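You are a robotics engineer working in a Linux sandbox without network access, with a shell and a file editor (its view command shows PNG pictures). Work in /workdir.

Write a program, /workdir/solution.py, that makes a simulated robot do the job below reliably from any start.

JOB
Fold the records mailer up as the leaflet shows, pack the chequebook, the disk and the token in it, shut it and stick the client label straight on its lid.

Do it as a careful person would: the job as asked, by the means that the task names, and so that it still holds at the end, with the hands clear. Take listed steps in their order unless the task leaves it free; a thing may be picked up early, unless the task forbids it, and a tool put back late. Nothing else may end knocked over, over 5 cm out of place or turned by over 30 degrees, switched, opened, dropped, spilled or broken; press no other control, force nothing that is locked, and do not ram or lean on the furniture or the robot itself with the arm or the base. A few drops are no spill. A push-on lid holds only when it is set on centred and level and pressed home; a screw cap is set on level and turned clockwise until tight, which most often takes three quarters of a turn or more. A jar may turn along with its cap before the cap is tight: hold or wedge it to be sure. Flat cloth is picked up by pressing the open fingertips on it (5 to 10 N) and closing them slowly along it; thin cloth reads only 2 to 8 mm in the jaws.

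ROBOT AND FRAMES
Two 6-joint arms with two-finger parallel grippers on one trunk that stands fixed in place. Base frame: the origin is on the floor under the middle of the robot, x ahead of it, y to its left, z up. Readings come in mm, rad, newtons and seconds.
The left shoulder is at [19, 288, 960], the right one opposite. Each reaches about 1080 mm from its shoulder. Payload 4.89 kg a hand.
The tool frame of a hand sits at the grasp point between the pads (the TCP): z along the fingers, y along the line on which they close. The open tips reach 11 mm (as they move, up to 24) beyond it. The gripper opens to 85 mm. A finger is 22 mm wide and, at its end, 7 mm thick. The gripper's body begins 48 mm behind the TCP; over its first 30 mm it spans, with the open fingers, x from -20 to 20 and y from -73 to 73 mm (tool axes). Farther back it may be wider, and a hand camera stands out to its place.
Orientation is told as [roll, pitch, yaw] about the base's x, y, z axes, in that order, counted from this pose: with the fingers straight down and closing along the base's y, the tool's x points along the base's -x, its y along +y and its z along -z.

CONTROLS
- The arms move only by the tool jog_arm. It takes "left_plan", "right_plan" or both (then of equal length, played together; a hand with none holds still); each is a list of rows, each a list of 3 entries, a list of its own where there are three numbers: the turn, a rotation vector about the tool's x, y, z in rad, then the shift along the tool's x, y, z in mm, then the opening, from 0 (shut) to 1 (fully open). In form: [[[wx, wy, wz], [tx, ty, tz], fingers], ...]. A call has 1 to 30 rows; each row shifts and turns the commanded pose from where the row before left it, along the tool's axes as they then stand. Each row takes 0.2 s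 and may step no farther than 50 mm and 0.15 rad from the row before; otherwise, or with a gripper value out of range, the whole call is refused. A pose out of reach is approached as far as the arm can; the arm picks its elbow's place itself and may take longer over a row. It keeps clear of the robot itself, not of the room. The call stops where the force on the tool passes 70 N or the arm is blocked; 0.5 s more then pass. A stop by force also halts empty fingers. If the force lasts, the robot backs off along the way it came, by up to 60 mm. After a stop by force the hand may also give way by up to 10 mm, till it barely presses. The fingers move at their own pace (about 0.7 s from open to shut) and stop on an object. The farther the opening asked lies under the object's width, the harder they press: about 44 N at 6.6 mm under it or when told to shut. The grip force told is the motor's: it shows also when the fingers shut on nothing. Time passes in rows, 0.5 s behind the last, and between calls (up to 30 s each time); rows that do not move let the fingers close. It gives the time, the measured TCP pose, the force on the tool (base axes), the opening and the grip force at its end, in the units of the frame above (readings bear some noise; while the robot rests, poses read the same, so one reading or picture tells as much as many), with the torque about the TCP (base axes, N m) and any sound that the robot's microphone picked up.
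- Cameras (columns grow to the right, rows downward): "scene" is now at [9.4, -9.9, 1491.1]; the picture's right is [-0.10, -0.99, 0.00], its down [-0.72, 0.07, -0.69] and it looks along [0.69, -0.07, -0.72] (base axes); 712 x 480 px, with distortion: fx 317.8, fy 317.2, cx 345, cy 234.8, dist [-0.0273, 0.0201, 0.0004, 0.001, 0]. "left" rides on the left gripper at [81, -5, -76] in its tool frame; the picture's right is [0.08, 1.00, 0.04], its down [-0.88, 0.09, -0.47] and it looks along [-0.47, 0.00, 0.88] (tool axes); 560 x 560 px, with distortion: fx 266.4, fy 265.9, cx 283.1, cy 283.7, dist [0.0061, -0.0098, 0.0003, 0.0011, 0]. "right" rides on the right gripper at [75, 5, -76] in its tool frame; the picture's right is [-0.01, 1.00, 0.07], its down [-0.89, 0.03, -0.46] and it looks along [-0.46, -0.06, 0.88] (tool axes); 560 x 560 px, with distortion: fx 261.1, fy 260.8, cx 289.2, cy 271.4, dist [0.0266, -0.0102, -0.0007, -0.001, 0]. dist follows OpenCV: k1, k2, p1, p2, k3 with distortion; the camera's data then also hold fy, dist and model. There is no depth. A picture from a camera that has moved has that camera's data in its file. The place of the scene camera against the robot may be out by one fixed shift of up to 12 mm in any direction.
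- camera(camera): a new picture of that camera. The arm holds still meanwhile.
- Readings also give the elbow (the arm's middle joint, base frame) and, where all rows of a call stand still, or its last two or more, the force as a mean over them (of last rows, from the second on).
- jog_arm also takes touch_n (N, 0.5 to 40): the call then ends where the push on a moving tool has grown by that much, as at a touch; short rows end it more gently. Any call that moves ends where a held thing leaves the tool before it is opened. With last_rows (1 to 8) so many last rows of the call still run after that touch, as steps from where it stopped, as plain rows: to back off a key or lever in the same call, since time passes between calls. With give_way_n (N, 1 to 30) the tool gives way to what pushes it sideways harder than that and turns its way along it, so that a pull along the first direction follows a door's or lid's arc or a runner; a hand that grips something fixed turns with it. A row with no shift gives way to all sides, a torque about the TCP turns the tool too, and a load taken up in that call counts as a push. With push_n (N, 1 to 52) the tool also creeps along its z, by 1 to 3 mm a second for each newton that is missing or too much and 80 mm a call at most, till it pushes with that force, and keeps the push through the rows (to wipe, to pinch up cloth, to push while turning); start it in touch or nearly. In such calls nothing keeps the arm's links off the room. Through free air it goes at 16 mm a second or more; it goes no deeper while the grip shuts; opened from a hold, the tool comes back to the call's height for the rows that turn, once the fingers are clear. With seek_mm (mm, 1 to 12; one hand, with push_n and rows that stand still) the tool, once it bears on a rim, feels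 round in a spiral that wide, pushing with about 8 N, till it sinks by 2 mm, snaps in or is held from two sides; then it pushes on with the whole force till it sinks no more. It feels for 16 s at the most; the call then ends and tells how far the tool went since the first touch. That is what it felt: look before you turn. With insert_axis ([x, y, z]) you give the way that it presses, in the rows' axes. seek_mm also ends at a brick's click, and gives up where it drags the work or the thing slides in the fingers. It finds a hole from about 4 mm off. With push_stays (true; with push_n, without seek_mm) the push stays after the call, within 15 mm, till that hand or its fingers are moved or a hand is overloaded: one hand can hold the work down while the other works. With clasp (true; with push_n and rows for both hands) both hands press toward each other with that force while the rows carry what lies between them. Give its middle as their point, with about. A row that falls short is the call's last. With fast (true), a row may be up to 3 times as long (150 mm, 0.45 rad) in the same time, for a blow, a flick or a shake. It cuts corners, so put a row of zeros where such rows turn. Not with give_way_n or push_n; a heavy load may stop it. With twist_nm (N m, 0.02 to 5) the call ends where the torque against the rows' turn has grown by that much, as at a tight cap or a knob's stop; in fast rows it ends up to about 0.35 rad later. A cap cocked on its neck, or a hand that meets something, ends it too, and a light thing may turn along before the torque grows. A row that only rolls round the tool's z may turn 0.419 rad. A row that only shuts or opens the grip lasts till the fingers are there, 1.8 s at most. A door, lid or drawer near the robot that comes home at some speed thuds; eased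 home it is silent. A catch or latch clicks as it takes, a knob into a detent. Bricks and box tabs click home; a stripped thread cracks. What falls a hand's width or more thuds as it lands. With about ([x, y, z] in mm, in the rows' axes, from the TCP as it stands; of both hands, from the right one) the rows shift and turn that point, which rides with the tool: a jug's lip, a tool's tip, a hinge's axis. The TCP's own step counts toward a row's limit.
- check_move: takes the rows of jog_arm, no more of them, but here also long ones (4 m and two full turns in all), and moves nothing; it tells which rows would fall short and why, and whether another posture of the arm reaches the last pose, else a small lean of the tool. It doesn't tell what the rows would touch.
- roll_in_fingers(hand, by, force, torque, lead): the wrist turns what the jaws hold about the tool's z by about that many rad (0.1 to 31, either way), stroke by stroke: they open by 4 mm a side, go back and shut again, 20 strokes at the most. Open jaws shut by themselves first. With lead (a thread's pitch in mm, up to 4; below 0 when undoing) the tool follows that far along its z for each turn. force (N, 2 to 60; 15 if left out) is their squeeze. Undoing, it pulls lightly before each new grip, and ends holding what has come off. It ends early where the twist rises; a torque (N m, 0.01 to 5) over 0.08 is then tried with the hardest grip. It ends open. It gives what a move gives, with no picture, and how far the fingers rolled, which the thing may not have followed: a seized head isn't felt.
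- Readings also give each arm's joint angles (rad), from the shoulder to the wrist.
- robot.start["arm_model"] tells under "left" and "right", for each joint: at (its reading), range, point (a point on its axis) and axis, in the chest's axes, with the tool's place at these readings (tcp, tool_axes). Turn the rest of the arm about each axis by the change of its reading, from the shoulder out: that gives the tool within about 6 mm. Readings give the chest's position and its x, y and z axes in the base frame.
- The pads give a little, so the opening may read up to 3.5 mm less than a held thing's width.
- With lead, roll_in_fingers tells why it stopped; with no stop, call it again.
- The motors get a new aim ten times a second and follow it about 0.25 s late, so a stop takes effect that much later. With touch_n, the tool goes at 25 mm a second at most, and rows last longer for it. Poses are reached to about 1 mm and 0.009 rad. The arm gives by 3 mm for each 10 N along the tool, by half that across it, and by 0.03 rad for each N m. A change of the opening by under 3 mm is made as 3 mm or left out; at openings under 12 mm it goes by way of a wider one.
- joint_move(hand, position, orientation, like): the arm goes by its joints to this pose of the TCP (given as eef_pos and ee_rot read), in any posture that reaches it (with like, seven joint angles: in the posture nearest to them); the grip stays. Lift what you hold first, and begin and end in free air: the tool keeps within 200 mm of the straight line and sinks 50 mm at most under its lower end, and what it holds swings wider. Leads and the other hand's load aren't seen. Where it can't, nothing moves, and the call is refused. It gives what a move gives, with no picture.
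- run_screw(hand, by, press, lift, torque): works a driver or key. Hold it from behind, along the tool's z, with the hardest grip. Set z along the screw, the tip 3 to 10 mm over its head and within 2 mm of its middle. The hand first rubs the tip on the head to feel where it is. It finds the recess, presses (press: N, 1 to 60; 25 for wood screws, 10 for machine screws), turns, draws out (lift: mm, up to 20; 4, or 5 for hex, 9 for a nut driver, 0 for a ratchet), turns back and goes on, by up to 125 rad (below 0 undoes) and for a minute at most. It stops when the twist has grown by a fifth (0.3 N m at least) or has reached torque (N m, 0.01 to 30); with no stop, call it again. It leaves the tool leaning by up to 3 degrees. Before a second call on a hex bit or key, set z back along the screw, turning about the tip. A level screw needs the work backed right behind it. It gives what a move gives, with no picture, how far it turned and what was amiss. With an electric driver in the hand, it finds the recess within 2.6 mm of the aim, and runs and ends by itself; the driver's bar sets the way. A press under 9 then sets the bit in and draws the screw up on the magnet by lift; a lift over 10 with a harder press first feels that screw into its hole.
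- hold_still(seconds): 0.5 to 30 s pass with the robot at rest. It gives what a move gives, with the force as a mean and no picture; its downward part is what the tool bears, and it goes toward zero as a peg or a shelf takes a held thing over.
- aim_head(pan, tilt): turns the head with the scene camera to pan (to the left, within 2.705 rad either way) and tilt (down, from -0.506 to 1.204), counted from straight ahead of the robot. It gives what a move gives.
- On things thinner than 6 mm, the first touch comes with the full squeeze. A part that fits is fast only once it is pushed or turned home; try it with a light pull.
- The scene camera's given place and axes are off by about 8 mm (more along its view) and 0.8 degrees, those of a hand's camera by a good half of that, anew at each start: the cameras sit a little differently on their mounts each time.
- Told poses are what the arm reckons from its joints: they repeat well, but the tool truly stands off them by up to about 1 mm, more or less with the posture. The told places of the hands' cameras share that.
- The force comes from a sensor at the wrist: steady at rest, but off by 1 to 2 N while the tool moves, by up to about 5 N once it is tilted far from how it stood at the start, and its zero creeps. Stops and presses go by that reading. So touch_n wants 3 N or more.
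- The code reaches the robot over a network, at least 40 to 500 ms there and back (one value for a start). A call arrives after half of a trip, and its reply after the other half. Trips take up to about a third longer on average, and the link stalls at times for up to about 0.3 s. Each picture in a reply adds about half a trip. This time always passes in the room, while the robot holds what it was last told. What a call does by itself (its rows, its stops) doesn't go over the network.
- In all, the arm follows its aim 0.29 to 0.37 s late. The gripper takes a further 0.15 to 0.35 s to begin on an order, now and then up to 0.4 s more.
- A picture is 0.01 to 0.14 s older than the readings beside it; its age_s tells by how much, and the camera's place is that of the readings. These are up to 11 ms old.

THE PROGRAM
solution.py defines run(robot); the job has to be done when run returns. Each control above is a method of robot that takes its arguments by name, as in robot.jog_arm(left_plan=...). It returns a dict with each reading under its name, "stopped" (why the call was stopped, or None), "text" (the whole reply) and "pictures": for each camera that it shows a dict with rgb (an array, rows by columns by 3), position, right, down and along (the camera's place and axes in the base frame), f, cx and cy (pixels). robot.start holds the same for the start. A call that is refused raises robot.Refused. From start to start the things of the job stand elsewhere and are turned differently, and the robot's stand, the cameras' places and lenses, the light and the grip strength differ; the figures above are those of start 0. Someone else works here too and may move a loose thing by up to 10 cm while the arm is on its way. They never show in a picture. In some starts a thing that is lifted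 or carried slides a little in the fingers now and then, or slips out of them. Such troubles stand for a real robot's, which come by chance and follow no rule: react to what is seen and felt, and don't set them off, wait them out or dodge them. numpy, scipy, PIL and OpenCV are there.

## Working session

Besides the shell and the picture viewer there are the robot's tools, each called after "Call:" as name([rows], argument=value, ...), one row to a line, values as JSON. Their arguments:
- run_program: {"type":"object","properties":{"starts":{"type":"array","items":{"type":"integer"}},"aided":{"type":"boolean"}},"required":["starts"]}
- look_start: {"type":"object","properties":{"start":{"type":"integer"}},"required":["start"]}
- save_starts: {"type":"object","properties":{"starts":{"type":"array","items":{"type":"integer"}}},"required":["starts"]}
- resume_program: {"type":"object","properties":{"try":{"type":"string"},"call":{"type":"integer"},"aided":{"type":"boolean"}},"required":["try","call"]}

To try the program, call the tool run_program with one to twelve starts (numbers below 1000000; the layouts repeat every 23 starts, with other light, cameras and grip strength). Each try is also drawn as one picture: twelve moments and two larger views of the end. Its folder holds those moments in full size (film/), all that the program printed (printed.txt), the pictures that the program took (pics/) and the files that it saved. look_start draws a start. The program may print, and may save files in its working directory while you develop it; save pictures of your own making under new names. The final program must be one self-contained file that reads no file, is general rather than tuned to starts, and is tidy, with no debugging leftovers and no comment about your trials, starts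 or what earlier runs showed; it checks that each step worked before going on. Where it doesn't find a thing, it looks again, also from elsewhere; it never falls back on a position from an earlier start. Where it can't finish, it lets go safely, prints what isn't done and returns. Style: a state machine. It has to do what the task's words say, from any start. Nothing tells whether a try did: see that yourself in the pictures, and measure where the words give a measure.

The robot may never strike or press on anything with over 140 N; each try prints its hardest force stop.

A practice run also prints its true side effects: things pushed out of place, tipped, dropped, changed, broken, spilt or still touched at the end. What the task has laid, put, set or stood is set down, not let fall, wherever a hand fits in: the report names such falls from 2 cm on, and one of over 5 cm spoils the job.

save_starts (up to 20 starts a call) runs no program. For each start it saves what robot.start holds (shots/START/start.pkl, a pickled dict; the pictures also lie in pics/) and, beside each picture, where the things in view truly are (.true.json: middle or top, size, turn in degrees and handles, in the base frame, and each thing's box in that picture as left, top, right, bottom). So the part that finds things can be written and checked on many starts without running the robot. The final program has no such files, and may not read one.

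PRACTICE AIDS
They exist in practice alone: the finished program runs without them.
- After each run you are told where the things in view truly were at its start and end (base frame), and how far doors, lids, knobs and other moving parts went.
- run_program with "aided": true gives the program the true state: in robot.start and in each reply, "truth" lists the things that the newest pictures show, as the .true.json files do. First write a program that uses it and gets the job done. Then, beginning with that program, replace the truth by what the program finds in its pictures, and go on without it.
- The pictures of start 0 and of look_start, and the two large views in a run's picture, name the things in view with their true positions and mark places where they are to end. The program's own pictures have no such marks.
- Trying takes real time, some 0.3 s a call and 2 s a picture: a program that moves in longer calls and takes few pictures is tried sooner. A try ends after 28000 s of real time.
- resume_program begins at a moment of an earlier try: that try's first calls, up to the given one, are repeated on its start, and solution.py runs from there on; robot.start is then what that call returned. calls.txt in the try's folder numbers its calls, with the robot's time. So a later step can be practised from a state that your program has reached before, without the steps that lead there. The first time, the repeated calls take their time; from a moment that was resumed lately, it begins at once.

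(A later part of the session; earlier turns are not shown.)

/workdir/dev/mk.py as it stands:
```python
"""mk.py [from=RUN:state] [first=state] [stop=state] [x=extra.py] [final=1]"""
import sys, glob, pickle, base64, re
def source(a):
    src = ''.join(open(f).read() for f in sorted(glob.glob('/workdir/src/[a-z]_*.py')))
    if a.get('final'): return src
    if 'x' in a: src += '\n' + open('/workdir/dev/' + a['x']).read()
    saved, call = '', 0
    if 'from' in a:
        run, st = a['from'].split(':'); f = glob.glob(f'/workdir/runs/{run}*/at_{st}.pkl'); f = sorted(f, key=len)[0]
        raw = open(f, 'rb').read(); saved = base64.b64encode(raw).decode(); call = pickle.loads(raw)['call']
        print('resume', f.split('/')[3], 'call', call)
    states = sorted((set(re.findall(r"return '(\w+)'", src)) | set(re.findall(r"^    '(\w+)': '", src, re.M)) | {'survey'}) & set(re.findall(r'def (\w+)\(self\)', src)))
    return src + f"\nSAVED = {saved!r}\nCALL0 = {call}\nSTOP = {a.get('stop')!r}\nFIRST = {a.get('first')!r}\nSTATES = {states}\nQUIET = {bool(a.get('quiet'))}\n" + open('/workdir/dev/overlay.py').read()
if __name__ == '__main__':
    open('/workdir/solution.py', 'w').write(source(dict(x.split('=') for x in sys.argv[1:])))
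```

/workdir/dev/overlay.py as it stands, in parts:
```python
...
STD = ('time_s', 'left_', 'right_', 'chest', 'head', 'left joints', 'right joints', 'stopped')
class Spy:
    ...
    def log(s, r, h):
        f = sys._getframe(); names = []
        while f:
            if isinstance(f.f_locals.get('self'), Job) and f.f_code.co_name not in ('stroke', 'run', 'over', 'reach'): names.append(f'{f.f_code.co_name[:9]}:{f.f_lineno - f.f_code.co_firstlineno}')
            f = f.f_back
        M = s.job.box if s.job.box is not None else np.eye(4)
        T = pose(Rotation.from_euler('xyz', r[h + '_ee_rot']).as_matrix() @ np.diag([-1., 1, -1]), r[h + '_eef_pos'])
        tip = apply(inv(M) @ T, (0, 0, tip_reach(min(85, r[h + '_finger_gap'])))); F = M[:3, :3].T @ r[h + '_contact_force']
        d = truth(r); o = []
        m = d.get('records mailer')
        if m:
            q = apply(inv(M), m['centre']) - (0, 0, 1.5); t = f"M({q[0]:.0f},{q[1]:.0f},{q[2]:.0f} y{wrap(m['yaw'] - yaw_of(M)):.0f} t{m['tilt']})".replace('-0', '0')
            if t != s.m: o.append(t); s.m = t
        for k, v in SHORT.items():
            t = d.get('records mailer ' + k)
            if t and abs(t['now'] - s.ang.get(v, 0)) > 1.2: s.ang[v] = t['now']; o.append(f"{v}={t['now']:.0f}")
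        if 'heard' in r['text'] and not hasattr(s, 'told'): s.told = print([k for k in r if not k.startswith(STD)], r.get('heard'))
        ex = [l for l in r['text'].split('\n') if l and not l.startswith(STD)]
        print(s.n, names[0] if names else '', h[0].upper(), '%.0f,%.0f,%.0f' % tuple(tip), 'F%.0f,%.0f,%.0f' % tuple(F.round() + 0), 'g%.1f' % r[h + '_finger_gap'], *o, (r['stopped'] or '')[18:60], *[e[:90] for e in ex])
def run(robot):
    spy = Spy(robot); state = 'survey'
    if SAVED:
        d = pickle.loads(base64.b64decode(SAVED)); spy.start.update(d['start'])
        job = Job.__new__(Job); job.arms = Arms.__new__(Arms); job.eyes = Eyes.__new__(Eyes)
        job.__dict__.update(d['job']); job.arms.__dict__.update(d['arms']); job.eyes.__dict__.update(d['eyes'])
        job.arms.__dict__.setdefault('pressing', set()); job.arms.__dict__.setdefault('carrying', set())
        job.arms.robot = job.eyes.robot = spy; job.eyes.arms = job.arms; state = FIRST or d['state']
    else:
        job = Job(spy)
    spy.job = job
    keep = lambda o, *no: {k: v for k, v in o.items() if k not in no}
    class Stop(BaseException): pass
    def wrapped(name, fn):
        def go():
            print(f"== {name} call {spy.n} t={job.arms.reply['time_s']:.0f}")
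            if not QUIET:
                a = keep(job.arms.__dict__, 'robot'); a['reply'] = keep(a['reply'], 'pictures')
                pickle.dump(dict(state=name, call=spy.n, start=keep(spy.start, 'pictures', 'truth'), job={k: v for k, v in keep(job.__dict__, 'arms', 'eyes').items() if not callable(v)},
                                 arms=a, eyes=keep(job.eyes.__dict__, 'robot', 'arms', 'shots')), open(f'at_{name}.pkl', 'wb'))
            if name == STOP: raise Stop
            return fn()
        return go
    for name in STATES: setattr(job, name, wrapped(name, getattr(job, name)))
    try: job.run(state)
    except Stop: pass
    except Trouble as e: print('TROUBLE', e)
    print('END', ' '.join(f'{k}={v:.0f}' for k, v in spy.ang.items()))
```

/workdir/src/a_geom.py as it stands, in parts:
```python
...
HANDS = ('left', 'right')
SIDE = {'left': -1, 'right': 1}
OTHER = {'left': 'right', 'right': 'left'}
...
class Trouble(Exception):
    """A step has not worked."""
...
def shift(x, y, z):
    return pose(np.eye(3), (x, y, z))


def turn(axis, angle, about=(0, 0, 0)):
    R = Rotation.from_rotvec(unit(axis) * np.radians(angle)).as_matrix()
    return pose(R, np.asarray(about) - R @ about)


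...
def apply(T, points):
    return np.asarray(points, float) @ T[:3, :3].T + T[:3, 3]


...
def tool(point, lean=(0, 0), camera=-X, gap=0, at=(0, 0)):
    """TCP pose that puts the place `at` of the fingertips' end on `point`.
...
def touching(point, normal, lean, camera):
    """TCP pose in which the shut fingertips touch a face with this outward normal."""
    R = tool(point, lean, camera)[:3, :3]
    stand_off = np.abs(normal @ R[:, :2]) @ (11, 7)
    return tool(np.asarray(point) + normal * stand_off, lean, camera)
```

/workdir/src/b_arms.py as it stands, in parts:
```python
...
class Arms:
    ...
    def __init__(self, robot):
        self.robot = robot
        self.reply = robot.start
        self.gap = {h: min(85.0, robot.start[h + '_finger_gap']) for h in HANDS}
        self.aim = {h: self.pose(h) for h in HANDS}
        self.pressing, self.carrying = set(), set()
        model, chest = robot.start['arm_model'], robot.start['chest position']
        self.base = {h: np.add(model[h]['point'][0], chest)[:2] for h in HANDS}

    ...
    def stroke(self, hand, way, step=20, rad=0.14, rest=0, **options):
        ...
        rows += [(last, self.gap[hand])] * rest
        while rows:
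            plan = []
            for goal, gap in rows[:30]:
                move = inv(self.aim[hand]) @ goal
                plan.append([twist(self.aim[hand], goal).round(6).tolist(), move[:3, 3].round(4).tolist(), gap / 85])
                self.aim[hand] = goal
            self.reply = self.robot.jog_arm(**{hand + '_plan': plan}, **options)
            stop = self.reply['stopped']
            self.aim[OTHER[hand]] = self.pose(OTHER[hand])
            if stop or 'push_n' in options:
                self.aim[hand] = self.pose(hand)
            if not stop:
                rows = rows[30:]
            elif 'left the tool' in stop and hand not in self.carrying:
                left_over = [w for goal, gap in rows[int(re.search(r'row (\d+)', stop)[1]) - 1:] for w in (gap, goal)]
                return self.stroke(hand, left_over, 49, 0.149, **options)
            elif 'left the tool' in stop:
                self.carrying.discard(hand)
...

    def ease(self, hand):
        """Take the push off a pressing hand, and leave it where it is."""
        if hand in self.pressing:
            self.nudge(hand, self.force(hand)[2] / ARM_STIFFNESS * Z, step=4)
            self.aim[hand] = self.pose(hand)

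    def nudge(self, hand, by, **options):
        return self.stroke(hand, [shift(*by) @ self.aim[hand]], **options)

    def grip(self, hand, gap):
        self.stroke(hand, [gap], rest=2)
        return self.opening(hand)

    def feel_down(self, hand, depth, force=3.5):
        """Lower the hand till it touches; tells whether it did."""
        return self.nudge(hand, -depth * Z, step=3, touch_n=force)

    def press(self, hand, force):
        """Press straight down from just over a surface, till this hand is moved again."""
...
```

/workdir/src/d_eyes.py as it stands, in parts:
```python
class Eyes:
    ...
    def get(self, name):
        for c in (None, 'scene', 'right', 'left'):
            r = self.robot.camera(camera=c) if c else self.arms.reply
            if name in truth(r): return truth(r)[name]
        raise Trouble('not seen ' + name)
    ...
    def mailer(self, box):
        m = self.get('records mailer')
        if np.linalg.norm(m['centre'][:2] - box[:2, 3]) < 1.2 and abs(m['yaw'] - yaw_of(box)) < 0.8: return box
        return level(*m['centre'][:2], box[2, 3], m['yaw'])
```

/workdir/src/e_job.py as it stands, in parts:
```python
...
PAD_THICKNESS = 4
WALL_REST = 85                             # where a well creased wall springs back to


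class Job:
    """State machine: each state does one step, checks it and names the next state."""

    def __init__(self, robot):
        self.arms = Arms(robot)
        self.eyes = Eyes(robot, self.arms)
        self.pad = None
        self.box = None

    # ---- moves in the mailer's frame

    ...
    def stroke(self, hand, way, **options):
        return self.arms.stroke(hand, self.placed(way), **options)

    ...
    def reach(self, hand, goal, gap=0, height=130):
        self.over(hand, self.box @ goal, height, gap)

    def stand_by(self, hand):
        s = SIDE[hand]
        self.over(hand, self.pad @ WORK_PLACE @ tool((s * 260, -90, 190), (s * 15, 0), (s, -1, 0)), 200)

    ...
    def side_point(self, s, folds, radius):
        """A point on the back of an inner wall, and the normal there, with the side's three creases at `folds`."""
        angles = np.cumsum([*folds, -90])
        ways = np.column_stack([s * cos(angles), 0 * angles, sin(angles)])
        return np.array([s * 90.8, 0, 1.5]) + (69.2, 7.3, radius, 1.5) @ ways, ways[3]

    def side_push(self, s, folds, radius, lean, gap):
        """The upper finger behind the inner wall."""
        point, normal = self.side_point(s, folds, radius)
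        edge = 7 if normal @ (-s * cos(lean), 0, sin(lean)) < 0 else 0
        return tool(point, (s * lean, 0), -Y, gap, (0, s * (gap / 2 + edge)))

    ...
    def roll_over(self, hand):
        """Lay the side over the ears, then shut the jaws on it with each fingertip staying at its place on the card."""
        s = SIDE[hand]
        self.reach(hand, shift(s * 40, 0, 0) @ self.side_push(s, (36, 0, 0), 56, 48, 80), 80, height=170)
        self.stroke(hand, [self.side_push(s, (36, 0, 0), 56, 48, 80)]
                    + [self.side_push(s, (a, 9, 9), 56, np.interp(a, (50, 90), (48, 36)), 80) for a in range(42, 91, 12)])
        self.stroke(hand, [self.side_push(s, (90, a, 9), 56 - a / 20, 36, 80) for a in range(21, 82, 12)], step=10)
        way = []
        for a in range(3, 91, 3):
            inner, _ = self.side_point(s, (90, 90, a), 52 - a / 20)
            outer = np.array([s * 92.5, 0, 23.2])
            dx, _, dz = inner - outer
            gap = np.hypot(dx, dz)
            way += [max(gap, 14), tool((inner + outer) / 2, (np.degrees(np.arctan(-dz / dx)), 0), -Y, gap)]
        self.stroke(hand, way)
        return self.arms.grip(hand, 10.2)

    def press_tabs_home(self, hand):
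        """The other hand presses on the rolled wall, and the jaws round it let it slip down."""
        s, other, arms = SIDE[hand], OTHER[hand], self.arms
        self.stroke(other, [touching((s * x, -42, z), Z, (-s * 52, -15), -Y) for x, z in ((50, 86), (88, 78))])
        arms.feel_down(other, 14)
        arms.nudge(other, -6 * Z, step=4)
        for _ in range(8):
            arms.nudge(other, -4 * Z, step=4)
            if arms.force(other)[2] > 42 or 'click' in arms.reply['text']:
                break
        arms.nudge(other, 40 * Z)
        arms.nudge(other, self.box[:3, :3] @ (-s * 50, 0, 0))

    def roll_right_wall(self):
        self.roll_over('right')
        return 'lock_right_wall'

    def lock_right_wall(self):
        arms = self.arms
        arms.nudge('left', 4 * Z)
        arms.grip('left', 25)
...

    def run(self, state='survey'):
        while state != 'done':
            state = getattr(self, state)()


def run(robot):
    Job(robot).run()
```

View /workdir/runs/034_start0/film.png

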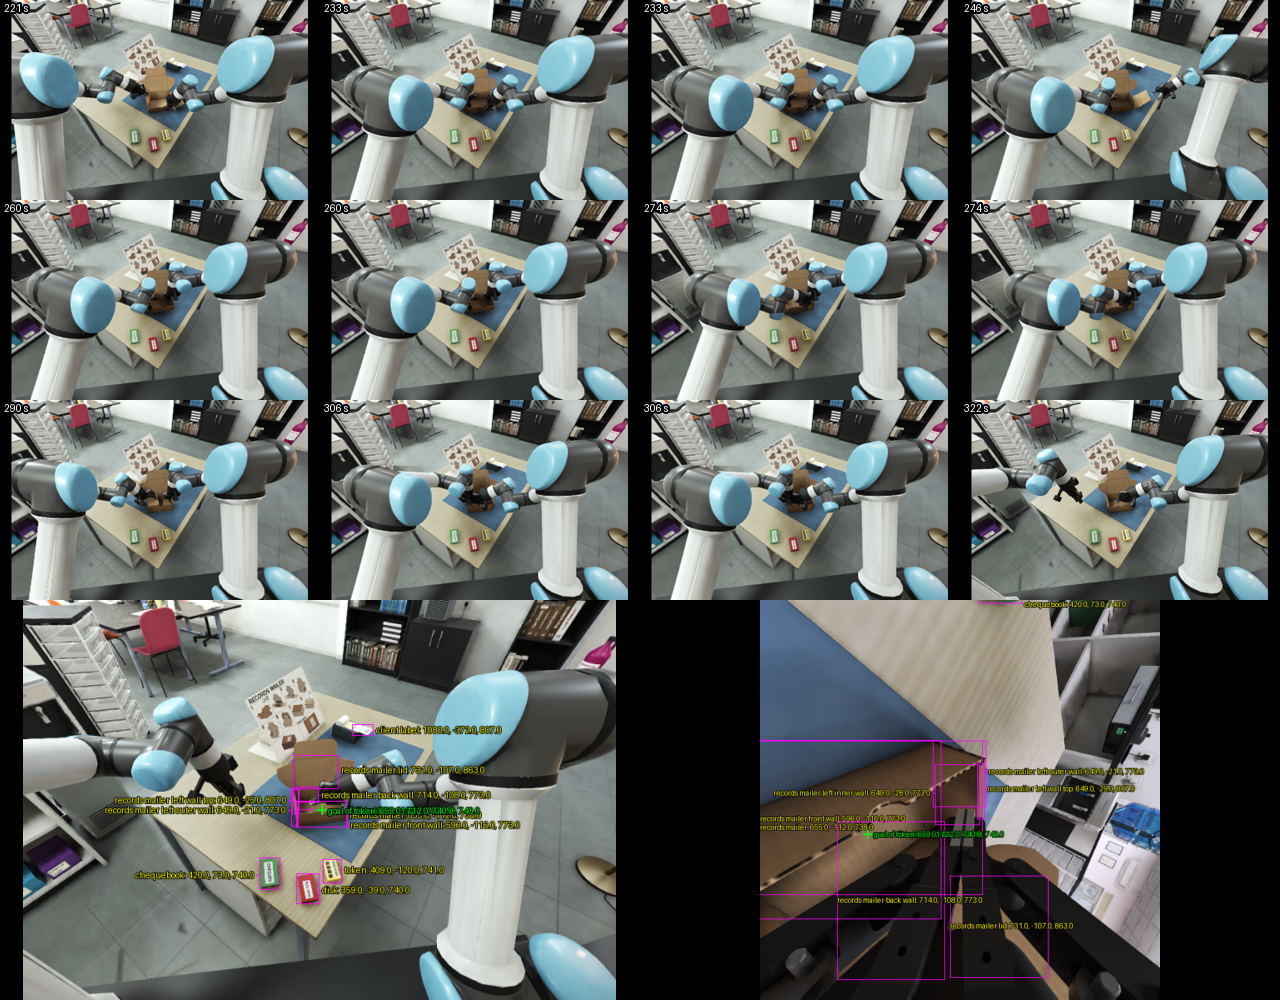

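```bash
cd /workdir && python - <<'E'
s=open('src/b_arms.py').read()
s=s.replace("""        self.pressing, self.carrying = set(), set()
""","""        self.pressing, self.carrying = set(), set()
        self.clicks = 0
""")
s=s.replace("""            stop = self.reply['stopped']
""","""            stop = self.reply['stopped']
            self.clicks += ''.join(re.findall('heard:.*', self.reply['text'])).count('click')
""")
i=s.index("    def ease("); j=s.index("    def nudge(")
s=s[:i]+s[j:]
open('src/b_arms.py','w').write(s)

s=open('src/e_job.py').read()
i=s.index("        self.stroke(hand, way)\n        return self.arms.grip(hand, 10.2)"); j=s.index("    def run(self, state")
s=s[:i]+'''        self.arms.clicks = 0
        self.stroke(hand, way)

    def press_tabs_home(self, hand):
        """The other hand presses on the rolled wall while the jaws round it bring the tabs to their slots."""
        s, other, arms = SIDE[hand], OTHER[hand], self.arms
        self.reach(other, tool((0, -44, 100), (-s * 52, -15), -Y), 0, 130)
        self.stroke(other, [touching((s * x, -42, z), Z, (-s * 52, -15), -Y) for x, z in ((50, 86), (88, 78))])
        arms.feel_down(other, 14)
        for depth in (11, 6, 6):
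            arms.nudge(other, -depth * Z, step=4)
            arms.grip(hand, 14)
            arms.grip(hand, 9)
            if arms.clicks >= 2:
                break
        arms.nudge(other, 40 * Z)
        arms.nudge(other, self.box[:3, :3] @ (-s * 50, 0, 0))

    def roll_right_wall(self):
        self.roll_over('right')
        return 'lock_right_wall'

    def lock_right_wall(self):
        self.arms.nudge('left', 4 * Z)
        self.arms.grip('left', 25)
        self.press_tabs_home('right')
        return 'roll_left_wall'

    def roll_left_wall(self):
        self.box = self.eyes.mailer(self.box)
        self.roll_over('left')
        return 'lock_left_wall'

    def lock_left_wall(self):
        self.arms.grip('right', 25)
        self.press_tabs_home('left')
        return 'fold_wings'

    def fold_wing(self, hand):
        s = SIDE[hand]

        def push(angle):
            lid = lid_frame(LID_REST - np.interp(angle, (100, 160), (0, 12)))
            wing = lid @ turn(Z, -s * angle, (s * 79.3, 0, 0))
            lean = (s * 45, np.interp(angle, (0, 120), (20, -5)))
            return touching(apply(wing, (s * 121, 1.5, 66)), wing[:3, 1], lean, s * X)
        self.reach(hand, shift(s * 50, 0, 0) @ push(-30), height=150)
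        self.stroke(hand, [push(a) for a in range(-30, 166, 15)], rest=2)
        self.stroke(hand, [push(a) for a in (135, 105, 75)] + [shift(s * 50, 0, 0) @ push(75)])

    def fold_wings(self):
        self.stand_by('right')
        self.box = self.eyes.mailer(self.box)
        self.fold_wing('right')
        self.reach('right', tool((170, -60, 130), (25, -25), -Y), 30)
        self.stroke('right', [tool((87.2, y, z), (0, -35), -Y, 10) for y, z in ((-70, 100), (-36, 50))], step=40)
        self.arms.grip('right', 8)
        self.arms.grip('left', 25)
        self.stroke('left', [tool((-87, -30, 50), (0, -20), -Y), tool((-87, -60, 95), (0, -30), -Y)])
        self.stand_by('left')
        self.fold_wing('left')
        return 'fold_tuck_flap'

    def fold_tuck_flap(self):
        def on_flap(lid, flap, radius=40):
            return flap_frame(lid, flap) @ tool((-25, 0, radius), (-15, 0), -X, 3)
        self.reach('left', on_flap(LID_REST, 0, 90), 70, 290)
        self.stroke('left', [on_flap(LID_REST, 0)])
        self.arms.grip('left', 0)
        self.stroke('left', [on_flap(np.interp(a, (0, 130), (LID_REST, -55)), a) for a in range(10, 131, 10)], rest=1)
        self.stroke('left', [on_flap(-45, 110), on_flap(-35, 90), on_flap(-26, 70)])
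        self.arms.grip('left', 40)
        self.stroke('left', [on_flap(-26, 70, 100)])
        return 'shut_lid'

    def shut_lid(self):
        """One finger leads the tuck flap in behind the front wall, and the other takes the lid down."""
        hand, arms = 'left', self.arms
        arms.grip('right', 25)
        self.stroke('right', [tool((87.2, -70, 100), (0, -35), -Y), 0, tool((130, -40, 100), (45, 0), -Y),
                              touching((89, -20, 77), Z, (45, 0), -Y)], step=40)
        arms.press('right', 22)

        def on_flap(lid, flap, lift=0):
            gap = np.interp(lid, (30, 55, 67), (52, 62, 70))
            point = apply(flap_frame(lid, flap), (-15, 1.5 + lift, 35 + 7 * (lid + flap < 90)))
            return gap, tool(point, camera=-X, gap=gap, at=(0, -gap / 2 - 7 * (lid + flap < 90)))

        def on_lid(lid):
            return 82, tool(apply(lid_frame(lid), (-15, 1.5, 48)), camera=-X, gap=82, at=(0, 41))
        self.reach(hand, on_flap(-26, 70, 25)[1], 52, 0)
        lids = np.arange(-26, 63, 4)
        self.stroke(hand, [w for lid in lids[:10] for w in on_flap(lid, np.interp(lid, (-26, -15, 10, 40), (70, 85, 105, 116)))])
        self.stroke(hand, [w for lid in lids[10:17] for w in on_flap(lid, np.interp(lid, (-26, -15, 10, 40), (70, 85, 105, 116)))])
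        self.stroke(hand, [w for lid in lids[17:] for w in on_flap(lid, np.interp(lid, (-26, -15, 10, 40, 62), (70, 85, 105, 116, 112)))])
        self.stroke(hand, [w for lid in (70, 75, 80) for w in on_lid(lid)], step=4)
        self.stroke(hand, [w for lid in (85, 91) for w in on_lid(lid)], step=4)
        arms.nudge(hand, 30 * Z)
        self.reach(hand, tool((-15, -45, 90), camera=-X), 0, 0)
        arms.feel_down(hand, 25, 15)
        arms.nudge(hand, 40 * Z)
        self.stand_by('left')
        self.stand_by('right')
        return 'fetch_label'

    def fetch_label(self):
        return 'done'

'''+s[j:]
s=s.replace('''

class Job:''','''LID_REST = -16                             # the open lid leans back


def lid_frame(angle):
    """In the mailer's frame: z runs from the lid's hinge along the lid, y out of its top."""
    return shift(0, 59, 70.5) @ turn(X, angle)


def flap_frame(lid, angle):
    return lid_frame(lid) @ shift(0, 0, 114.8) @ turn(X, angle)


class Job:''',1).replace("springs back to\nLID","springs back to\nLID")
open('src/e_job.py','w').write(s)
s=open('dev/overlay.py').read()
s=s.replace("job.arms.__dict__.setdefault('pressing', set());","job.arms.__dict__.setdefault('clicks', 0);")
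s=s.replace("        if 'heard' in r['text'] and not hasattr(s, 'told'): s.told = print([k for k in r if not k.startswith(STD)], r.get('heard'))\n","")
open('dev/overlay.py','w').write(s)
E
sed -n 1,22p src/e_job.py; cat dev/dry_stubs.py; python dev/dry.py 0 2 3 12; python dev/mk.py from=032:roll_right_wall
```

```text
# ---------------------------------------------------------------- the job

ITEMS = ('chequebook', 'disk', 'token')
WORK_PLACE = level(-245, -30, 0, -45)      # on the desk pad, where both arms reach the mailer
PAD_THICKNESS = 4
WALL_REST = 85                             # where a well creased wall springs back to
LID_REST = -16                             # the open lid leans back


def lid_frame(angle):
    """In the mailer's frame: z runs from the lid's hinge along the lid, y out of its top."""
    return shift(0, 59, 70.5) @ turn(X, angle)


def flap_frame(lid, angle):
    return lid_frame(lid) @ shift(0, 0, 114.8) @ turn(X, angle)


class Job:
    """State machine: each state does one step, checks it and names the next state."""

    def __init__(self, robot):
Eyes.mailer = lambda self, box: box
_grip = Arms.grip
Arms.grip = lambda self, hand, gap: _grip(self, hand, gap) + 8
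2 TROUBLE ik; 3 TROUBLE ik; 0 TROUBLE ik; 
stretch left raise_back_wall:12 2 starts; worst 0.25@3 0.3@0
near press_tabs_home:4<lock_right_wall:3 4 starts; worst 122@0 122@2 122@3
near press_tabs_home:5<lock_right_wall:3 4 starts; worst 121@0 121@2 121@3
near press_tabs_home:7<lock_right_wall:3 4 starts; worst 121@0 121@2 121@3
near press_tabs_home:12<lock_right_wall:3 4 starts; worst 121@0 121@2 121@3
near press_tabs_home:13<lock_right_wall:3 4 starts; worst 136@0 136@2 136@3
near press_tabs_home:4<lock_left_wall:2 4 starts; worst 122@0 122@2 122@3
near press_tabs_home:5<lock_left_wall:2 4 starts; worst 121@0 121@2 121@3
near press_tabs_home:7<lock_left_wall:2 4 starts; worst 121@0 121@2 121@3
near press_tabs_home:12<lock_left_wall:2 4 starts; worst 121@0 121@2 121@3
near press_tabs_home:13<lock_left_wall:2 4 starts; worst 136@0 136@2 136@3
IKFAIL left fold_tuck_flap:3 3 starts; worst -140@3 -125@0 -33@2
resume 032_start0 call 99
```

```bash
cd /workdir && python - <<'E'
s=open('src/e_job.py').read()
s=s.replace("""        def on_flap(lid, flap, radius=40):
            return flap_frame(lid, flap) @ tool((-25, 0, radius), (-15, 0), -X, 3)
        self.reach('left', on_flap(LID_REST, 0, 90), 70, 290)""","""        def on_flap(lid, flap, off=0):
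            return flap_frame(lid, flap) @ tool((-25, 0, 42), (-35, 0), -X, 3) @ shift(0, 0, -off)
        self.reach('left', on_flap(LID_REST, 0, 50), 70, 0)""").replace("on_flap(-26, 70, 100)","on_flap(-26, 70, 60)")
open('src/e_job.py','w').write(s)
E
python dev/dry.py 0 2 3 12 4 6 | grep -v press_tabs; python dev/mk.py from=032:roll_right_wall
```

```text
6 TROUBLE ik; 0 TROUBLE ik; 4 TROUBLE ik; 
stretch left raise_back_wall:12 3 starts; worst 0.22@6 0.25@3 0.3@0
IKFAIL left shut_lid:15 2 starts; worst -97@6 -24@0
stretch left shut_lid:15 1 starts; worst 0.22@3
jump left shut_lid:15 1 starts; worst -0.52@3
IKFAIL left fold_tuck_flap:3 1 starts; worst -148@4
resume 032_start0 call 99
```

```bash
cd /workdir && python - <<'E'
s=open('src/e_job.py').read()
i=s.index("    def lock_left_wall(self):"); j=s.index("    def fetch_label(self):")
s=s[:i]+'''    def lock_left_wall(self):
        self.arms.grip('right', 25)
        self.press_tabs_home('left')
        self.arms.grip('left', 25)
        self.stand_by('right')
        return 'fold_wings'

    def hold_wall(self, hand):
        s = SIDE[hand]
        self.reach(hand, touching((s * 88.5, -15, 77), Z, (s * 45, 0), -Y))
        self.arms.press(hand, 22)

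    def nearer_hand(self, y):
        return min(HANDS, key=lambda h: np.linalg.norm(apply(self.box, (0, y, 0))[:2] - self.arms.base[h]))

    def fold_wing(self, hand):
        s = SIDE[hand]

        def push(angle):
            lid = lid_frame(LID_REST - np.interp(angle, (100, 160), (0, 12)))
            wing = lid @ turn(Z, -s * angle, (s * 79.3, 0, 0))
            lean = (s * 45, np.interp(angle, (0, 120), (20, -5)))
            return touching(apply(wing, (s * 121, 1.5, 66)), wing[:3, 1], lean, s * X)
        self.hold_wall(OTHER[hand])
        self.reach(hand, shift(s * 50, 0, 0) @ push(-30), height=150)
        self.stroke(hand, [push(a) for a in range(-30, 166, 15)], rest=2)
        self.stroke(hand, [push(a) for a in (135, 105, 75)] + [shift(s * 50, 0, 0) @ push(75)])

    def fold_wings(self):
        first = self.nearer_hand(100)
        self.box = self.eyes.mailer(self.box)
        self.fold_wing(first)
        self.stand_by(first)
        self.stand_by(OTHER[first])
        self.fold_wing(OTHER[first])
        self.stand_by(OTHER[first])
        self.stand_by(first)
        return 'fold_tuck_flap'

    def fold_tuck_flap(self):
        hand = self.nearer_hand(100)
        s = SIDE[hand]

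        def on_flap(lid, flap, off=0):
            return flap_frame(lid, flap) @ tool((s * 15, 0, 42), (s * 20, 0), s * X, 3) @ shift(0, 0, -off)
        self.hold_wall(OTHER[hand])
        self.reach(hand, on_flap(LID_REST, 0, 45), 70, 290)
        self.stroke(hand, [on_flap(LID_REST, 0)])
        self.arms.grip(hand, 0)
        self.stroke(hand, [on_flap(np.interp(a, (0, 130), (LID_REST, -55)), a) for a in range(10, 131, 10)], rest=1)
        self.stroke(hand, [on_flap(-45, 110), on_flap(-35, 90), on_flap(-26, 70)])
        self.arms.grip(hand, 40)
        self.stroke(hand, [on_flap(-26, 70, 60)])
        return 'shut_lid'

    def shut_lid(self):
        """One finger leads the tuck flap in behind the front wall, and the other takes the lid down."""
        hand, arms = self.nearer_hand(100), self.arms
        s = SIDE[hand]

        def on_flap(lid, lift=0):
            flap = np.interp(lid, (-26, -15, 10, 40, 62), (70, 85, 105, 116, 112))
            gap, edge = np.interp(lid, (30, 55, 67), (52, 62, 70)), 7 * (lid + flap < 90)
            point = apply(flap_frame(lid, flap), (0, 1.5 + lift, 35 + edge))
            return gap, tool(point, camera=s * X, gap=gap, at=(0, s * (gap / 2 + edge)))

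        def on_lid(lid):
            return 82, tool(apply(lid_frame(lid), (0, 1.5, 48)), camera=s * X, gap=82, at=(0, -s * 41))
        self.reach(hand, on_flap(-26, 25)[1], 52, 0)
        lids = np.arange(-26, 63, 4)
        self.stroke(hand, [w for lid in lids[:10] for w in on_flap(lid)])
        self.stroke(hand, [w for lid in lids[10:17] for w in on_flap(lid)])
        self.stroke(hand, [w for lid in lids[17:] for w in on_flap(lid)])
        self.stroke(hand, [w for lid in (70, 75, 80) for w in on_lid(lid)], step=4)
        self.stroke(hand, [w for lid in (85, 91) for w in on_lid(lid)], step=4)
        arms.nudge(hand, 30 * Z)
        self.reach(hand, tool((0, -45, 90), camera=s * X), 0, 0)
        arms.feel_down(hand, 25, 15)
        arms.nudge(hand, 40 * Z)
        self.stand_by('left')
        self.stand_by('right')
        return 'fetch_label'

'''+s[j:]
open('src/e_job.py','w').write(s)
s=open('src/b_arms.py').read()
open('src/b_arms.py','w').write(s)
E
python dev/dry.py 0 2 3 12 4 6 | grep -v press_tabs; python dev/mk.py from=032:roll_right_wall
```

```text
stretch left raise_back_wall:12 3 starts; worst 0.22@6 0.25@3 0.3@0
resume 032_start0 call 99
```

Call:
resume_program(try="032_start0", call=99, aided=true)

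```text
start 0: the program ran to its end; ended at 304 s after 24 calls; force stops 1, the hardest at 87 N; side effects: records right side is still touched; records right roll is still touched; records right inner is still touched; records left side is still touched; records left inner is still touched; picture: runs/035_start0/film.png
truly, at the start (base frame, mm): records mailer middle [799.0, -316.0, 738.0], turned -46.0 degrees; chequebook middle [737.0, -42.0, 744.0], turned 91.0 degrees; records mailer inside top [802.0, -313.0, 740.0], turned -46.0 degrees; disk middle [522.0, -40.0, 743.0], turned 8.0 degrees; token middle [807.0, 28.0, 745.0], turned 142.0 degrees; client label middle [1080.0, -372.0, 807.0], turned -40.0 degrees; records mailer left front ear middle [654.0, -298.0, 738.0], turned to -0.0 degrees (shut 90.0, open 0.0); records mailer front wall middle [733.0, -380.0, 738.0], turned to 0.0 degrees (shut 90.0, open 0.0); records mailer left wall top middle [686.0, -198.0, 738.0], turned to -0.0 degrees (shut 90.0, open 0.0); records mailer left outer wall middle [712.0, -225.0, 738.0], turned to -0.0 degrees (shut 90.0, open 0.0); records mailer left inner wall middle [660.0, -172.0, 738.0], turned to -0.0 degrees (shut 90.0, open 0.0); records mailer right front ear middle [813.0, -461.0, 738.0], turned to -0.0 degrees (shut 90.0, open 0.0)
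truly, at the end (base frame, mm): records mailer middle [647.0, -135.0, 785.0], turned -91.0 degrees; chequebook middle [420.0, 73.0, 740.0], turned -176.0 degrees; records mailer inside top [651.0, -134.0, 786.0], turned -91.0 degrees; disk middle [359.0, -39.0, 740.0], turned 6.0 degrees; token middle [409.0, -120.0, 741.0], turned -175.0 degrees; client label middle [1080.0, -372.0, 807.0], turned -40.0 degrees; records mailer right wall top middle [647.0, -177.0, 894.0], turned to -19.0 degrees (shut 90.0, open 0.0); records mailer left wall top middle [650.0, -27.0, 801.0], turned to 92.5 degrees (shut 90.0, open 0.0); records mailer right outer wall middle [646.0, -195.0, 861.0], turned to 90.0 degrees (shut 90.0, open 0.0); records mailer left inner wall middle [651.0, -6.0, 826.0], turned to -110.6 degrees (shut 90.0, open 0.0); records mailer right inner wall middle [647.0, -167.0, 864.0], turned to 151.3 degrees (shut 90.0, open 0.0); records mailer right front ear middle [612.0, -192.0, 859.0], turned to 89.6 degrees (shut 90.0, open 0.0); records mailer left outer wall middle [649.0, -40.0, 769.0], turned to 92.3 degrees (shut 90.0, open 0.0); records mailer right back ear middle [682.0, -193.0, 859.0], turned to 89.5 degrees (shut 90.0, open 0.0); records mailer left back ear middle [690.0, -56.0, 778.0], turned to 125.3 degrees (shut 90.0, open 0.0); records mailer left front ear middle [596.0, -63.0, 782.0], turned to 164.2 degrees (shut 90.0, open 0.0)
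truly, parts that move: records mailer left front ear turns from 90 (shut) to 0 (open) degrees: -0 at the start, -0 to 171.8 on the way, 164.2 at the end; records mailer front wall turns from 90 (shut) to 0 (open) degrees: 0 at the start, 0 to 86.6 on the way, 86.6 at the end; records mailer left wall top turns from 90 (shut) to 0 (open) degrees: -0 at the start, -0 to 93.9 on the way, 92.5 at the end; records mailer left outer wall turns from 90 (shut) to 0 (open) degrees: -0 at the start, -0 to 92.6 on the way, 92.3 at the end; records mailer left inner wall turns from 90 (shut) to 0 (open) degrees: -0 at the start, -140 to 2 on the way, -110.6 at the end; records mailer right front ear turns from 90 (shut) to 0 (open) degrees: -0 at the start, -0 to 97.4 on the way, 89.6 at the end; records mailer left back ear turns from 90 (shut) to 0 (open) degrees: 90.3 at the start, 74.1 to 128.7 on the way, 125.3 at the end; records mailer back wall turns from 90 (shut) to 0 (open) degrees: 89.6 at the start, 82.4 to 89.7 on the way, 86.5 at the end
== roll_right_wall call 99 t=241
100 roll_over:3 R 269,1,36 F-1,-1,0 g80.4 M(1,0,0 y0 t0) F=84 B=90 LFe=77 LBe=90 LO=34 LI=1 
101 roll_over:3 R 270,-0,43 F-1,-1,0 g80.4 
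102 roll_over:4 R 112,0,105 F0,0,0 g80.8 LFe=70 RFe=88 RBe=89 RO=85 RT=17 RI=7 
103 roll_over:6 R 64,-0,51 F1,-1,2 g80.8 M(0,0,0 y-1 t0) RFe=97 RO=90 RT=71 RI=18 
104 roll_over:15 R 85,-0,24 F-4,1,3 g15.6 M(1,-1,0 y-1 t0) RFe=90 RT=60 RI=112 
== lock_right_wall call 104 t=260
105 lock_righ:1 L -87,30,26 F0,-2,1 g2.9 M(1,-1,0 y0 t0) LFe=72 
106 lock_righ:2 L -88,30,26 F0,-1,0 g24.8 LBe=78 RI=115 
107 press_tab:3 L 0,-45,100 F4,0,-1 g0.0 F=82 B=83 LBe=74 
108 press_tab:4 L 89,-43,84 F5,0,-1 g0.0 Lid=-16 
109 press_tab:5 L 89,-43,80 F6,0,0 g0.0 left hand): the force on the tool changed 
110 press_tab:7 L 88,-43,78 F4,-2,16 g0.0 RT=65 RI=110 
111 press_tab:8 R 87,-0,23 F0,1,0 g13.7 LFe=73 RT=66 RI=108 
112 press_tab:9 R 88,-0,23 F3,1,0 g9.6 M(0,-3,0 y0 t0) RT=68 RI=112 
113 press_tab:7 L 88,-43,77 F2,-2,25 g0.0 M(0,-3,0 y1 t0) RT=71 RI=109 
114 press_tab:8 R 87,-0,24 F-1,0,0 g13.9 F=83 RT=77 RI=102 
115 press_tab:9 R 88,-1,23 F2,-2,-1 g10.0 F=86 B=86 LFe=74 RT=89 RI=92  heard: click, click
116 press_tab:12 L 89,-43,104 F4,0,-2 g0.0 M(-1,-1,0 y0 t0) RT=88 
117 press_tab:13 L 39,-43,104 F4,0,-2 g0.0 
== roll_left_wall call 117 t=282
118 roll_over:3 L -270,1,43 F4,0,-2 g79.6 M(0,0,0 y0 t0) 
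119 roll_over:4 L -111,0,104 F2,-1,-1 g80.0 M(1,0,0 y0 t0) LBe=85 LO=56 LT=2 
120 roll_over:6 L -75,3,55 F-29,-3,9 g82.8 M(13,1,0 y-1 t0) LFe=117 LBe=117 LO=91 LT=65 LI=-140 
121 roll_over:15 L -92,3,44 F-25,-3,31 g67.2 M(15,0,0 y-1 t0) LFe=172 RFe=91 LBe=129 RBe=91 LO=93 LT=87 
== lock_left_wall call 121 t=300
122 lock_left:1 R 93,1,23 F16,2,-3 g26.4 
123 press_tab:3 R 65,-19,126 F31,-4,9 g44.4 M(20,-13,48 y-7 t32) LBe=127 LT=94 LI=-110 RT=-19 RI=150 right hand): the force on the tool passed  stops so far: 1, the hardest at 87 N
TROUBLE stopped in row 7 (right hand): the force on the tool passed its limit at 87 N (the readings are from after the stop); the commanded pose is now the measured one
END F=86 B=86 LFe=172 LBe=127 LO=93 LI=-110 RFe=91 RBe=91 RO=90 RT=-19 RI=150 Lid=-16 LT=94
```

```bash
cd /workdir && head -c -2900 runs/035_start0/printed.txt | cut -c1-160
```

```text
(no output)
```

```bash
cd /workdir && python - <<'E'
s=open('src/e_job.py').read()
i=s.index("        self.reach(hand, shift(s * 40, 0, 0) @ self.side_push(s, (36"); j=s.index("        self.stroke(hand, [self.side_push(s, (90, a, 9)")
s=s[:i]+'''        under = self.side_push(s, (15, 0, 0), 56, 48, 16)
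        self.reach(hand, shift(s * 36, 0, 0) @ under, 16, height=170)
        way = [under]
        for a in range(18, 91, 8):
            gap = np.interp(a, (18, 42), (16, 80))
            way += [gap, self.side_push(s, (a, 9, 9), 56, np.interp(a, (50, 90), (48, 36)), gap)]
        self.stroke(hand, way)
'''+s[j:]
s=s.replace("for depth in (11, 6, 6):","for depth in (17, 5, 5):")
open('src/e_job.py','w').write(s)
E
python dev/mk.py from=035:roll_left_wall
```

```text
resume 035_start0 call 117
```

Call:
resume_program(try="035_start0", call=117, aided=true)

```text
start 0: the program ran to its end; ended at 429 s after 61 calls; force stops 0; side effects: none; picture: runs/036_start0/film.png
truly, at the start (base frame, mm): records mailer middle [799.0, -316.0, 738.0], turned -46.0 degrees; chequebook middle [737.0, -42.0, 744.0], turned 91.0 degrees; records mailer inside top [802.0, -313.0, 740.0], turned -46.0 degrees; disk middle [522.0, -40.0, 743.0], turned 8.0 degrees; token middle [807.0, 28.0, 745.0], turned 142.0 degrees; client label middle [1080.0, -372.0, 807.0], turned -40.0 degrees; records mailer left front ear middle [654.0, -298.0, 738.0], turned to -0.0 degrees (shut 90.0, open 0.0); records mailer front wall middle [733.0, -380.0, 738.0], turned to 0.0 degrees (shut 90.0, open 0.0); records mailer left wall top middle [686.0, -198.0, 738.0], turned to -0.0 degrees (shut 90.0, open 0.0); records mailer left outer wall middle [712.0, -225.0, 738.0], turned to -0.0 degrees (shut 90.0, open 0.0); records mailer left inner wall middle [660.0, -172.0, 738.0], turned to -0.0 degrees (shut 90.0, open 0.0); records mailer right front ear middle [813.0, -461.0, 738.0], turned to -0.0 degrees (shut 90.0, open 0.0)
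truly, at the end (base frame, mm): records mailer middle [677.0, -183.0, 738.0], turned -76.0 degrees; chequebook middle [420.0, 73.0, 740.0], turned -176.0 degrees; records mailer inside top [681.0, -182.0, 740.0], turned -76.0 degrees; disk middle [359.0, -39.0, 740.0], turned 6.0 degrees; token middle [409.0, -120.0, 741.0], turned -175.0 degrees; client label middle [1081.0, -372.0, 807.0], turned -40.0 degrees; records mailer right wall top middle [698.0, -268.0, 807.0], turned to 90.0 degrees (shut 90.0, open 0.0); records mailer right front ear middle [666.0, -276.0, 772.0], turned to 89.5 degrees (shut 90.0, open 0.0); records mailer right outer wall middle [699.0, -271.0, 773.0], turned to 89.6 degrees (shut 90.0, open 0.0); records mailer right inner wall middle [697.0, -264.0, 773.0], turned to 89.4 degrees (shut 90.0, open 0.0); records mailer right lid wing middle [781.0, -266.0, 861.0], turned to -1.1 degrees (shut 90.0, open 0.0); records mailer right back ear middle [730.0, -260.0, 772.0], turned to 89.5 degrees (shut 90.0, open 0.0); records mailer front wall middle [620.0, -197.0, 773.0], turned to 88.9 degrees (shut 90.0, open 0.0); records mailer tuck flap middle [751.0, -165.0, 933.0], turned to 74.0 degrees (shut 90.0, open 0.0); records mailer left inner wall middle [645.0, -46.0, 781.0], turned to 65.2 degrees (shut 90.0, open 0.0); records mailer left wall top middle [640.0, -27.0, 752.0], turned to 55.8 degrees (shut 90.0, open 0.0)
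truly, parts that move: records mailer left front ear turns from 90 (shut) to 0 (open) degrees: -0 at the start, -0 to 90 on the way, 69.6 at the end; records mailer front wall turns from 90 (shut) to 0 (open) degrees: 0 at the start, 0 to 88.9 on the way, 88.9 at the end; records mailer left wall top turns from 90 (shut) to 0 (open) degrees: -0 at the start, -0 to 97 on the way, 55.8 at the end; records mailer left outer wall turns from 90 (shut) to 0 (open) degrees: -0 at the start, -0 to 90.4 on the way, 8.9 at the end; records mailer left inner wall turns from 90 (shut) to 0 (open) degrees: -0 at the start, -0 to 110.5 on the way, 65.2 at the end; records mailer right front ear turns from 90 (shut) to 0 (open) degrees: -0 at the start, -0 to 97.4 on the way, 89.5 at the end; records mailer left back ear turns from 90 (shut) to 0 (open) degrees: 90.3 at the start, 69.3 to 90.7 on the way, 69.3 at the end; records mailer back wall turns from 90 (shut) to 0 (open) degrees: 89.6 at the start, 82.4 to 89.7 on the way, 89.4 at the end
 hold_wall:3 L -91,-15,70 F-1,2,14 g0.0 M(1,1,0 y0 t0) LT=63 
143 fold_wing:9 R 160,108,126 F-2,0,0 g0.0 M(49,12,6 y8 t6) RW=-2 LFe=85 LBe=85 LO=50 LT=53 LI=62 
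144 fold_wing:10 R 42,73,139 F0,-1,0 g0.0 M(46,17,0 y9 t0) Lid=-17 LO=52 
145 fold_wing:11 R 152,42,145 F-1,0,0 g0.0 M(47,17,0 y10 t0) 
146 stand_by:2 R 268,-79,191 F-1,0,-1 g0.0 LO=50 
147 stand_by:2 L -89,-17,69 F4,0,-1 g0.0 M(48,17,0 y10 t0) 
148 stand_by:2 L -252,-97,190 F1,-1,0 g0.0 
149 hold_wall:2 R 89,-15,82 F-1,0,0 g0.0 
150 hold_wall:3 R 90,-14,60 F-2,-3,21 g0.0 M(48,17,2 y10 t1) RT=91 RI=89 
151 fold_wing:9 L -159,107,126 F3,0,-1 g0.0 
152 fold_wing:10 L -42,72,137 F3,-1,-2 g0.0 M(48,17,1 y10 t0) 
153 fold_wing:11 L -151,41,145 F4,0,-1 g0.0 M(48,17,1 y10 t1) 
154 stand_by:2 L -252,-97,189 F2,-1,0 g0.0 M(48,18,1 y10 t1) 
155 stand_by:2 R 89,-15,74 F-1,0,-1 g0.0 M(48,18,0 y10 t0) 
156 stand_by:2 R 268,-78,189 F-1,0,0 g0.0 
== fold_tuck_flap call 156 t=378
157 hold_wall:2 L -89,-16,82 F3,0,-2 g0.0 
158 hold_wall:3 L -89,-17,38 F3,-1,-1 g0.0 M(65,23,0 y10 t0) LFe=80 LBe=80 LO=27 LT=57 
159 fold_tuck:7 R 32,115,270 F-1,0,0 g70.0 M(72,25,0 y11 t0) LFe=71 LBe=71 LO=14 
160 fold_tuck:8 R 18,103,230 F-2,1,1 g70.0 
161 fold_tuck:9 R 15,101,222 F-1,1,0 g2.9 M(74,3,8 y1 t4) Lid=-14 
162 fold_tuck:10 R 16,111,151 F7,-3,6 g3.1 M(58,-8,5 y-4 t3) Lid=-52 Tk=129 LFe=76 LBe=76 LO=4 LT=76 LI=71 
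163 fold_tuck:11 R 14,79,205 F1,-3,0 g2.9 M(62,-6,5 y-3 t3) B=89 Lid=-24 Tk=69 LFe=70 LBe=70 LT=65 LI=73 
164 fold_tuck:12 R 15,78,206 F1,-3,0 g40.0 M(62,-5,0 y-3 t0) Tk=67 LO=-0 
165 fold_tuck:13 R 36,39,246 F1,-2,0 g40.0 M(63,-5,0 y-3 t0) LT=64 
== shut_lid call 165 t=400
166 shut_lid:13 R -0,132,222 F-1,0,1 g52.0 M(75,17,7 y10 t6) Tk=61 LO=7 LT=56 LI=66 
167 shut_lid:15 R 0,32,172 F0,1,4 g52.0 M(75,18,2 y11 t1) Lid=-14 Tk=129 LO=9 
168 shut_lid:16 R 0,-2,131 F-1,0,2 g54.8 M(75,18,0 y11 t0) Lid=-18 Tk=119 
169 shut_lid:17 R -0,-15,90 F-1,1,0 g67.2 M(76,19,0 y11 t0) Lid=-20 Tk=74 
170 shut_lid:18 R -0,-30,81 F0,0,0 g82.3 
171 shut_lid:19 R -1,-31,72 F-1,1,1 g82.3 
172 shut_lid:20 R 0,-31,102 F0,0,0 g82.3 
173 shut_lid:21 R 0,-45,89 F0,1,0 g0.0 
174 shut_lid:22 R -0,-44,68 F0,1,8 g0.0 M(76,19,1 y11 t0) 
175 shut_lid:23 R -0,-45,105 F0,1,0 g0.0 M(76,18,0 y11 t0) 
176 stand_by:2 L -89,-17,45 F3,0,-2 g0.0 
177 stand_by:2 L -252,-98,190 F2,-1,-1 g0.0 
178 stand_by:2 R 267,-78,190 F-1,0,0 g0.0 
== fetch_label call 178 t=429
END F=88 B=89 RFe=90 RBe=90 RO=90 RT=91 RI=89 LBe=70 LO=9 LT=56 LI=66 LFe=70 Lid=-20 RW=-2 Tk=74
```

```bash
cd /workdir && head -c -2900 runs/036_start0/printed.txt | cut -c1-160
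```

```text
== roll_left_wall call 117 t=282
118 roll_over:4 L -265,0,24 F4,0,-2 g16.1 M(0,0,0 y0 t0) F=87 B=86 RFe=90 RBe=90 RO=90 RT=88 RI=92 
119 roll_over:9 L -112,-0,104 F2,0,-1 g80.0 M(0,0,2 y0 t1) LBe=90 LO=90 LT=8 LI=7 
120 roll_over:10 L -64,0,50 F2,0,0 g80.0 M(1,0,0 y0 t0) LFe=90 LT=78 LI=11 
121 roll_over:19 L -83,0,25 F7,-1,4 g23.2 M(-1,0,1 y0 t0) LT=97 LI=65 RT=86 RI=94 
== lock_left_wall call 121 t=299
122 lock_left:1 R 88,1,24 F0,0,0 g25.2 M(-3,0,0 y0 t0) LT=95 LI=68 
123 press_tab:3 R -1,-44,100 F0,-1,0 g0.0 F=88 B=88 LO=89 LT=90 LI=74 
124 press_tab:4 R -88,-42,84 F0,-1,0 g0.0 M(-3,0,0 y-1 t0) Lid=-16 LT=88 LI=77 
125 press_tab:5 R -87,-42,75 F1,-1,0 g0.0 LT=80 LI=89 right hand): the force on the tool changed
126 press_tab:7 R -88,-42,74 F2,-7,38 g0.0 M(-2,0,0 y-1 t0) 
127 press_tab:8 L -87,1,26 F-1,3,0 g18.0 M(-3,0,0 y-1 t0) 
128 press_tab:9 L -88,1,26 F-3,3,1 g16.3 M(-2,0,0 y-1 t0) LT=76 LI=95 
129 press_tab:7 R -85,-42,72 F5,-7,44 g0.0 LI=97 
130 press_tab:8 L -89,0,25 F-5,-1,0 g14.4 LT=70 LI=105 
131 press_tab:9 L -91,0,25 F-11,-2,1 g10.3 LI=110 
132 press_tab:7 R -82,-41,64 F2,-2,2 g0.0 left hand): the held thing left the tool; 
133 press_tab:7 R -82,-41,65 F2,-1,13 g0.0 M(-2,0,1 y-1 t0) 
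134 press_tab:8 L -90,1,25 F0,-1,1 g13.9 
```

```bash
cd /workdir && python - <<'E'
s=open('src/e_job.py').read()
i=s.index("        way = []\n        for a in range(3, 91, 3):"); j=s.index("    def roll_right_wall(self):")
s=s[:i]+'''        way = []
        for a in range(3, 85, 3):
            top = np.interp(a, (20, 65), (90, 58))
            dx, _, dz = self.side_point(s, (90, top, 90 + a - top), 52 - a / 20)[0] - (s * 92.5, 0, 27)
            way += self.round_wall(s, np.hypot(dx, dz), np.degrees(np.arctan(-dz / dx)))
        self.arms.clicks = 0
        self.stroke(hand, way + self.round_wall(s, 13.5))

    def round_wall(self, s, gap, lean=0):
        """Opening and pose with the outer fingertip on the outer wall."""
        return [gap, tool((s * 92.5, 0, 27), (lean, 0), -Y, gap, (0, -s * gap / 2))]

    def press_tabs_home(self, hand):
        """The other hand presses on the rolled wall while the jaws round it bring the tabs to their slots."""
        s, other, arms = SIDE[hand], OTHER[hand], self.arms
        self.reach(other, tool((0, -44, 100), (-s * 52, -15), -Y), 0, 130)
        self.stroke(other, [touching((s * x, -42, z), Z, (-s * 52, -15), -Y) for x, z in ((50, 88), (88.5, 80))])
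        arms.feel_down(other, 16)
        for depth in (15, 6, 6):
            arms.nudge(other, -depth * Z, step=4)
            self.stroke(hand, self.round_wall(s, 13.5), rest=2)
            self.stroke(hand, self.round_wall(s, 9.2), rest=2)
            if arms.clicks >= 2:
                break
        else:
            raise Trouble(f'the tabs of the {hand} wall have not clicked home')
        arms.nudge(other, 40 * Z)
        arms.nudge(other, self.box[:3, :3] @ (-s * 50, 0, 0))

'''+s[j:]
open('src/e_job.py','w').write(s)
E
python dev/mk.py from=032:roll_right_wall
```

```text
resume 032_start0 call 99
```

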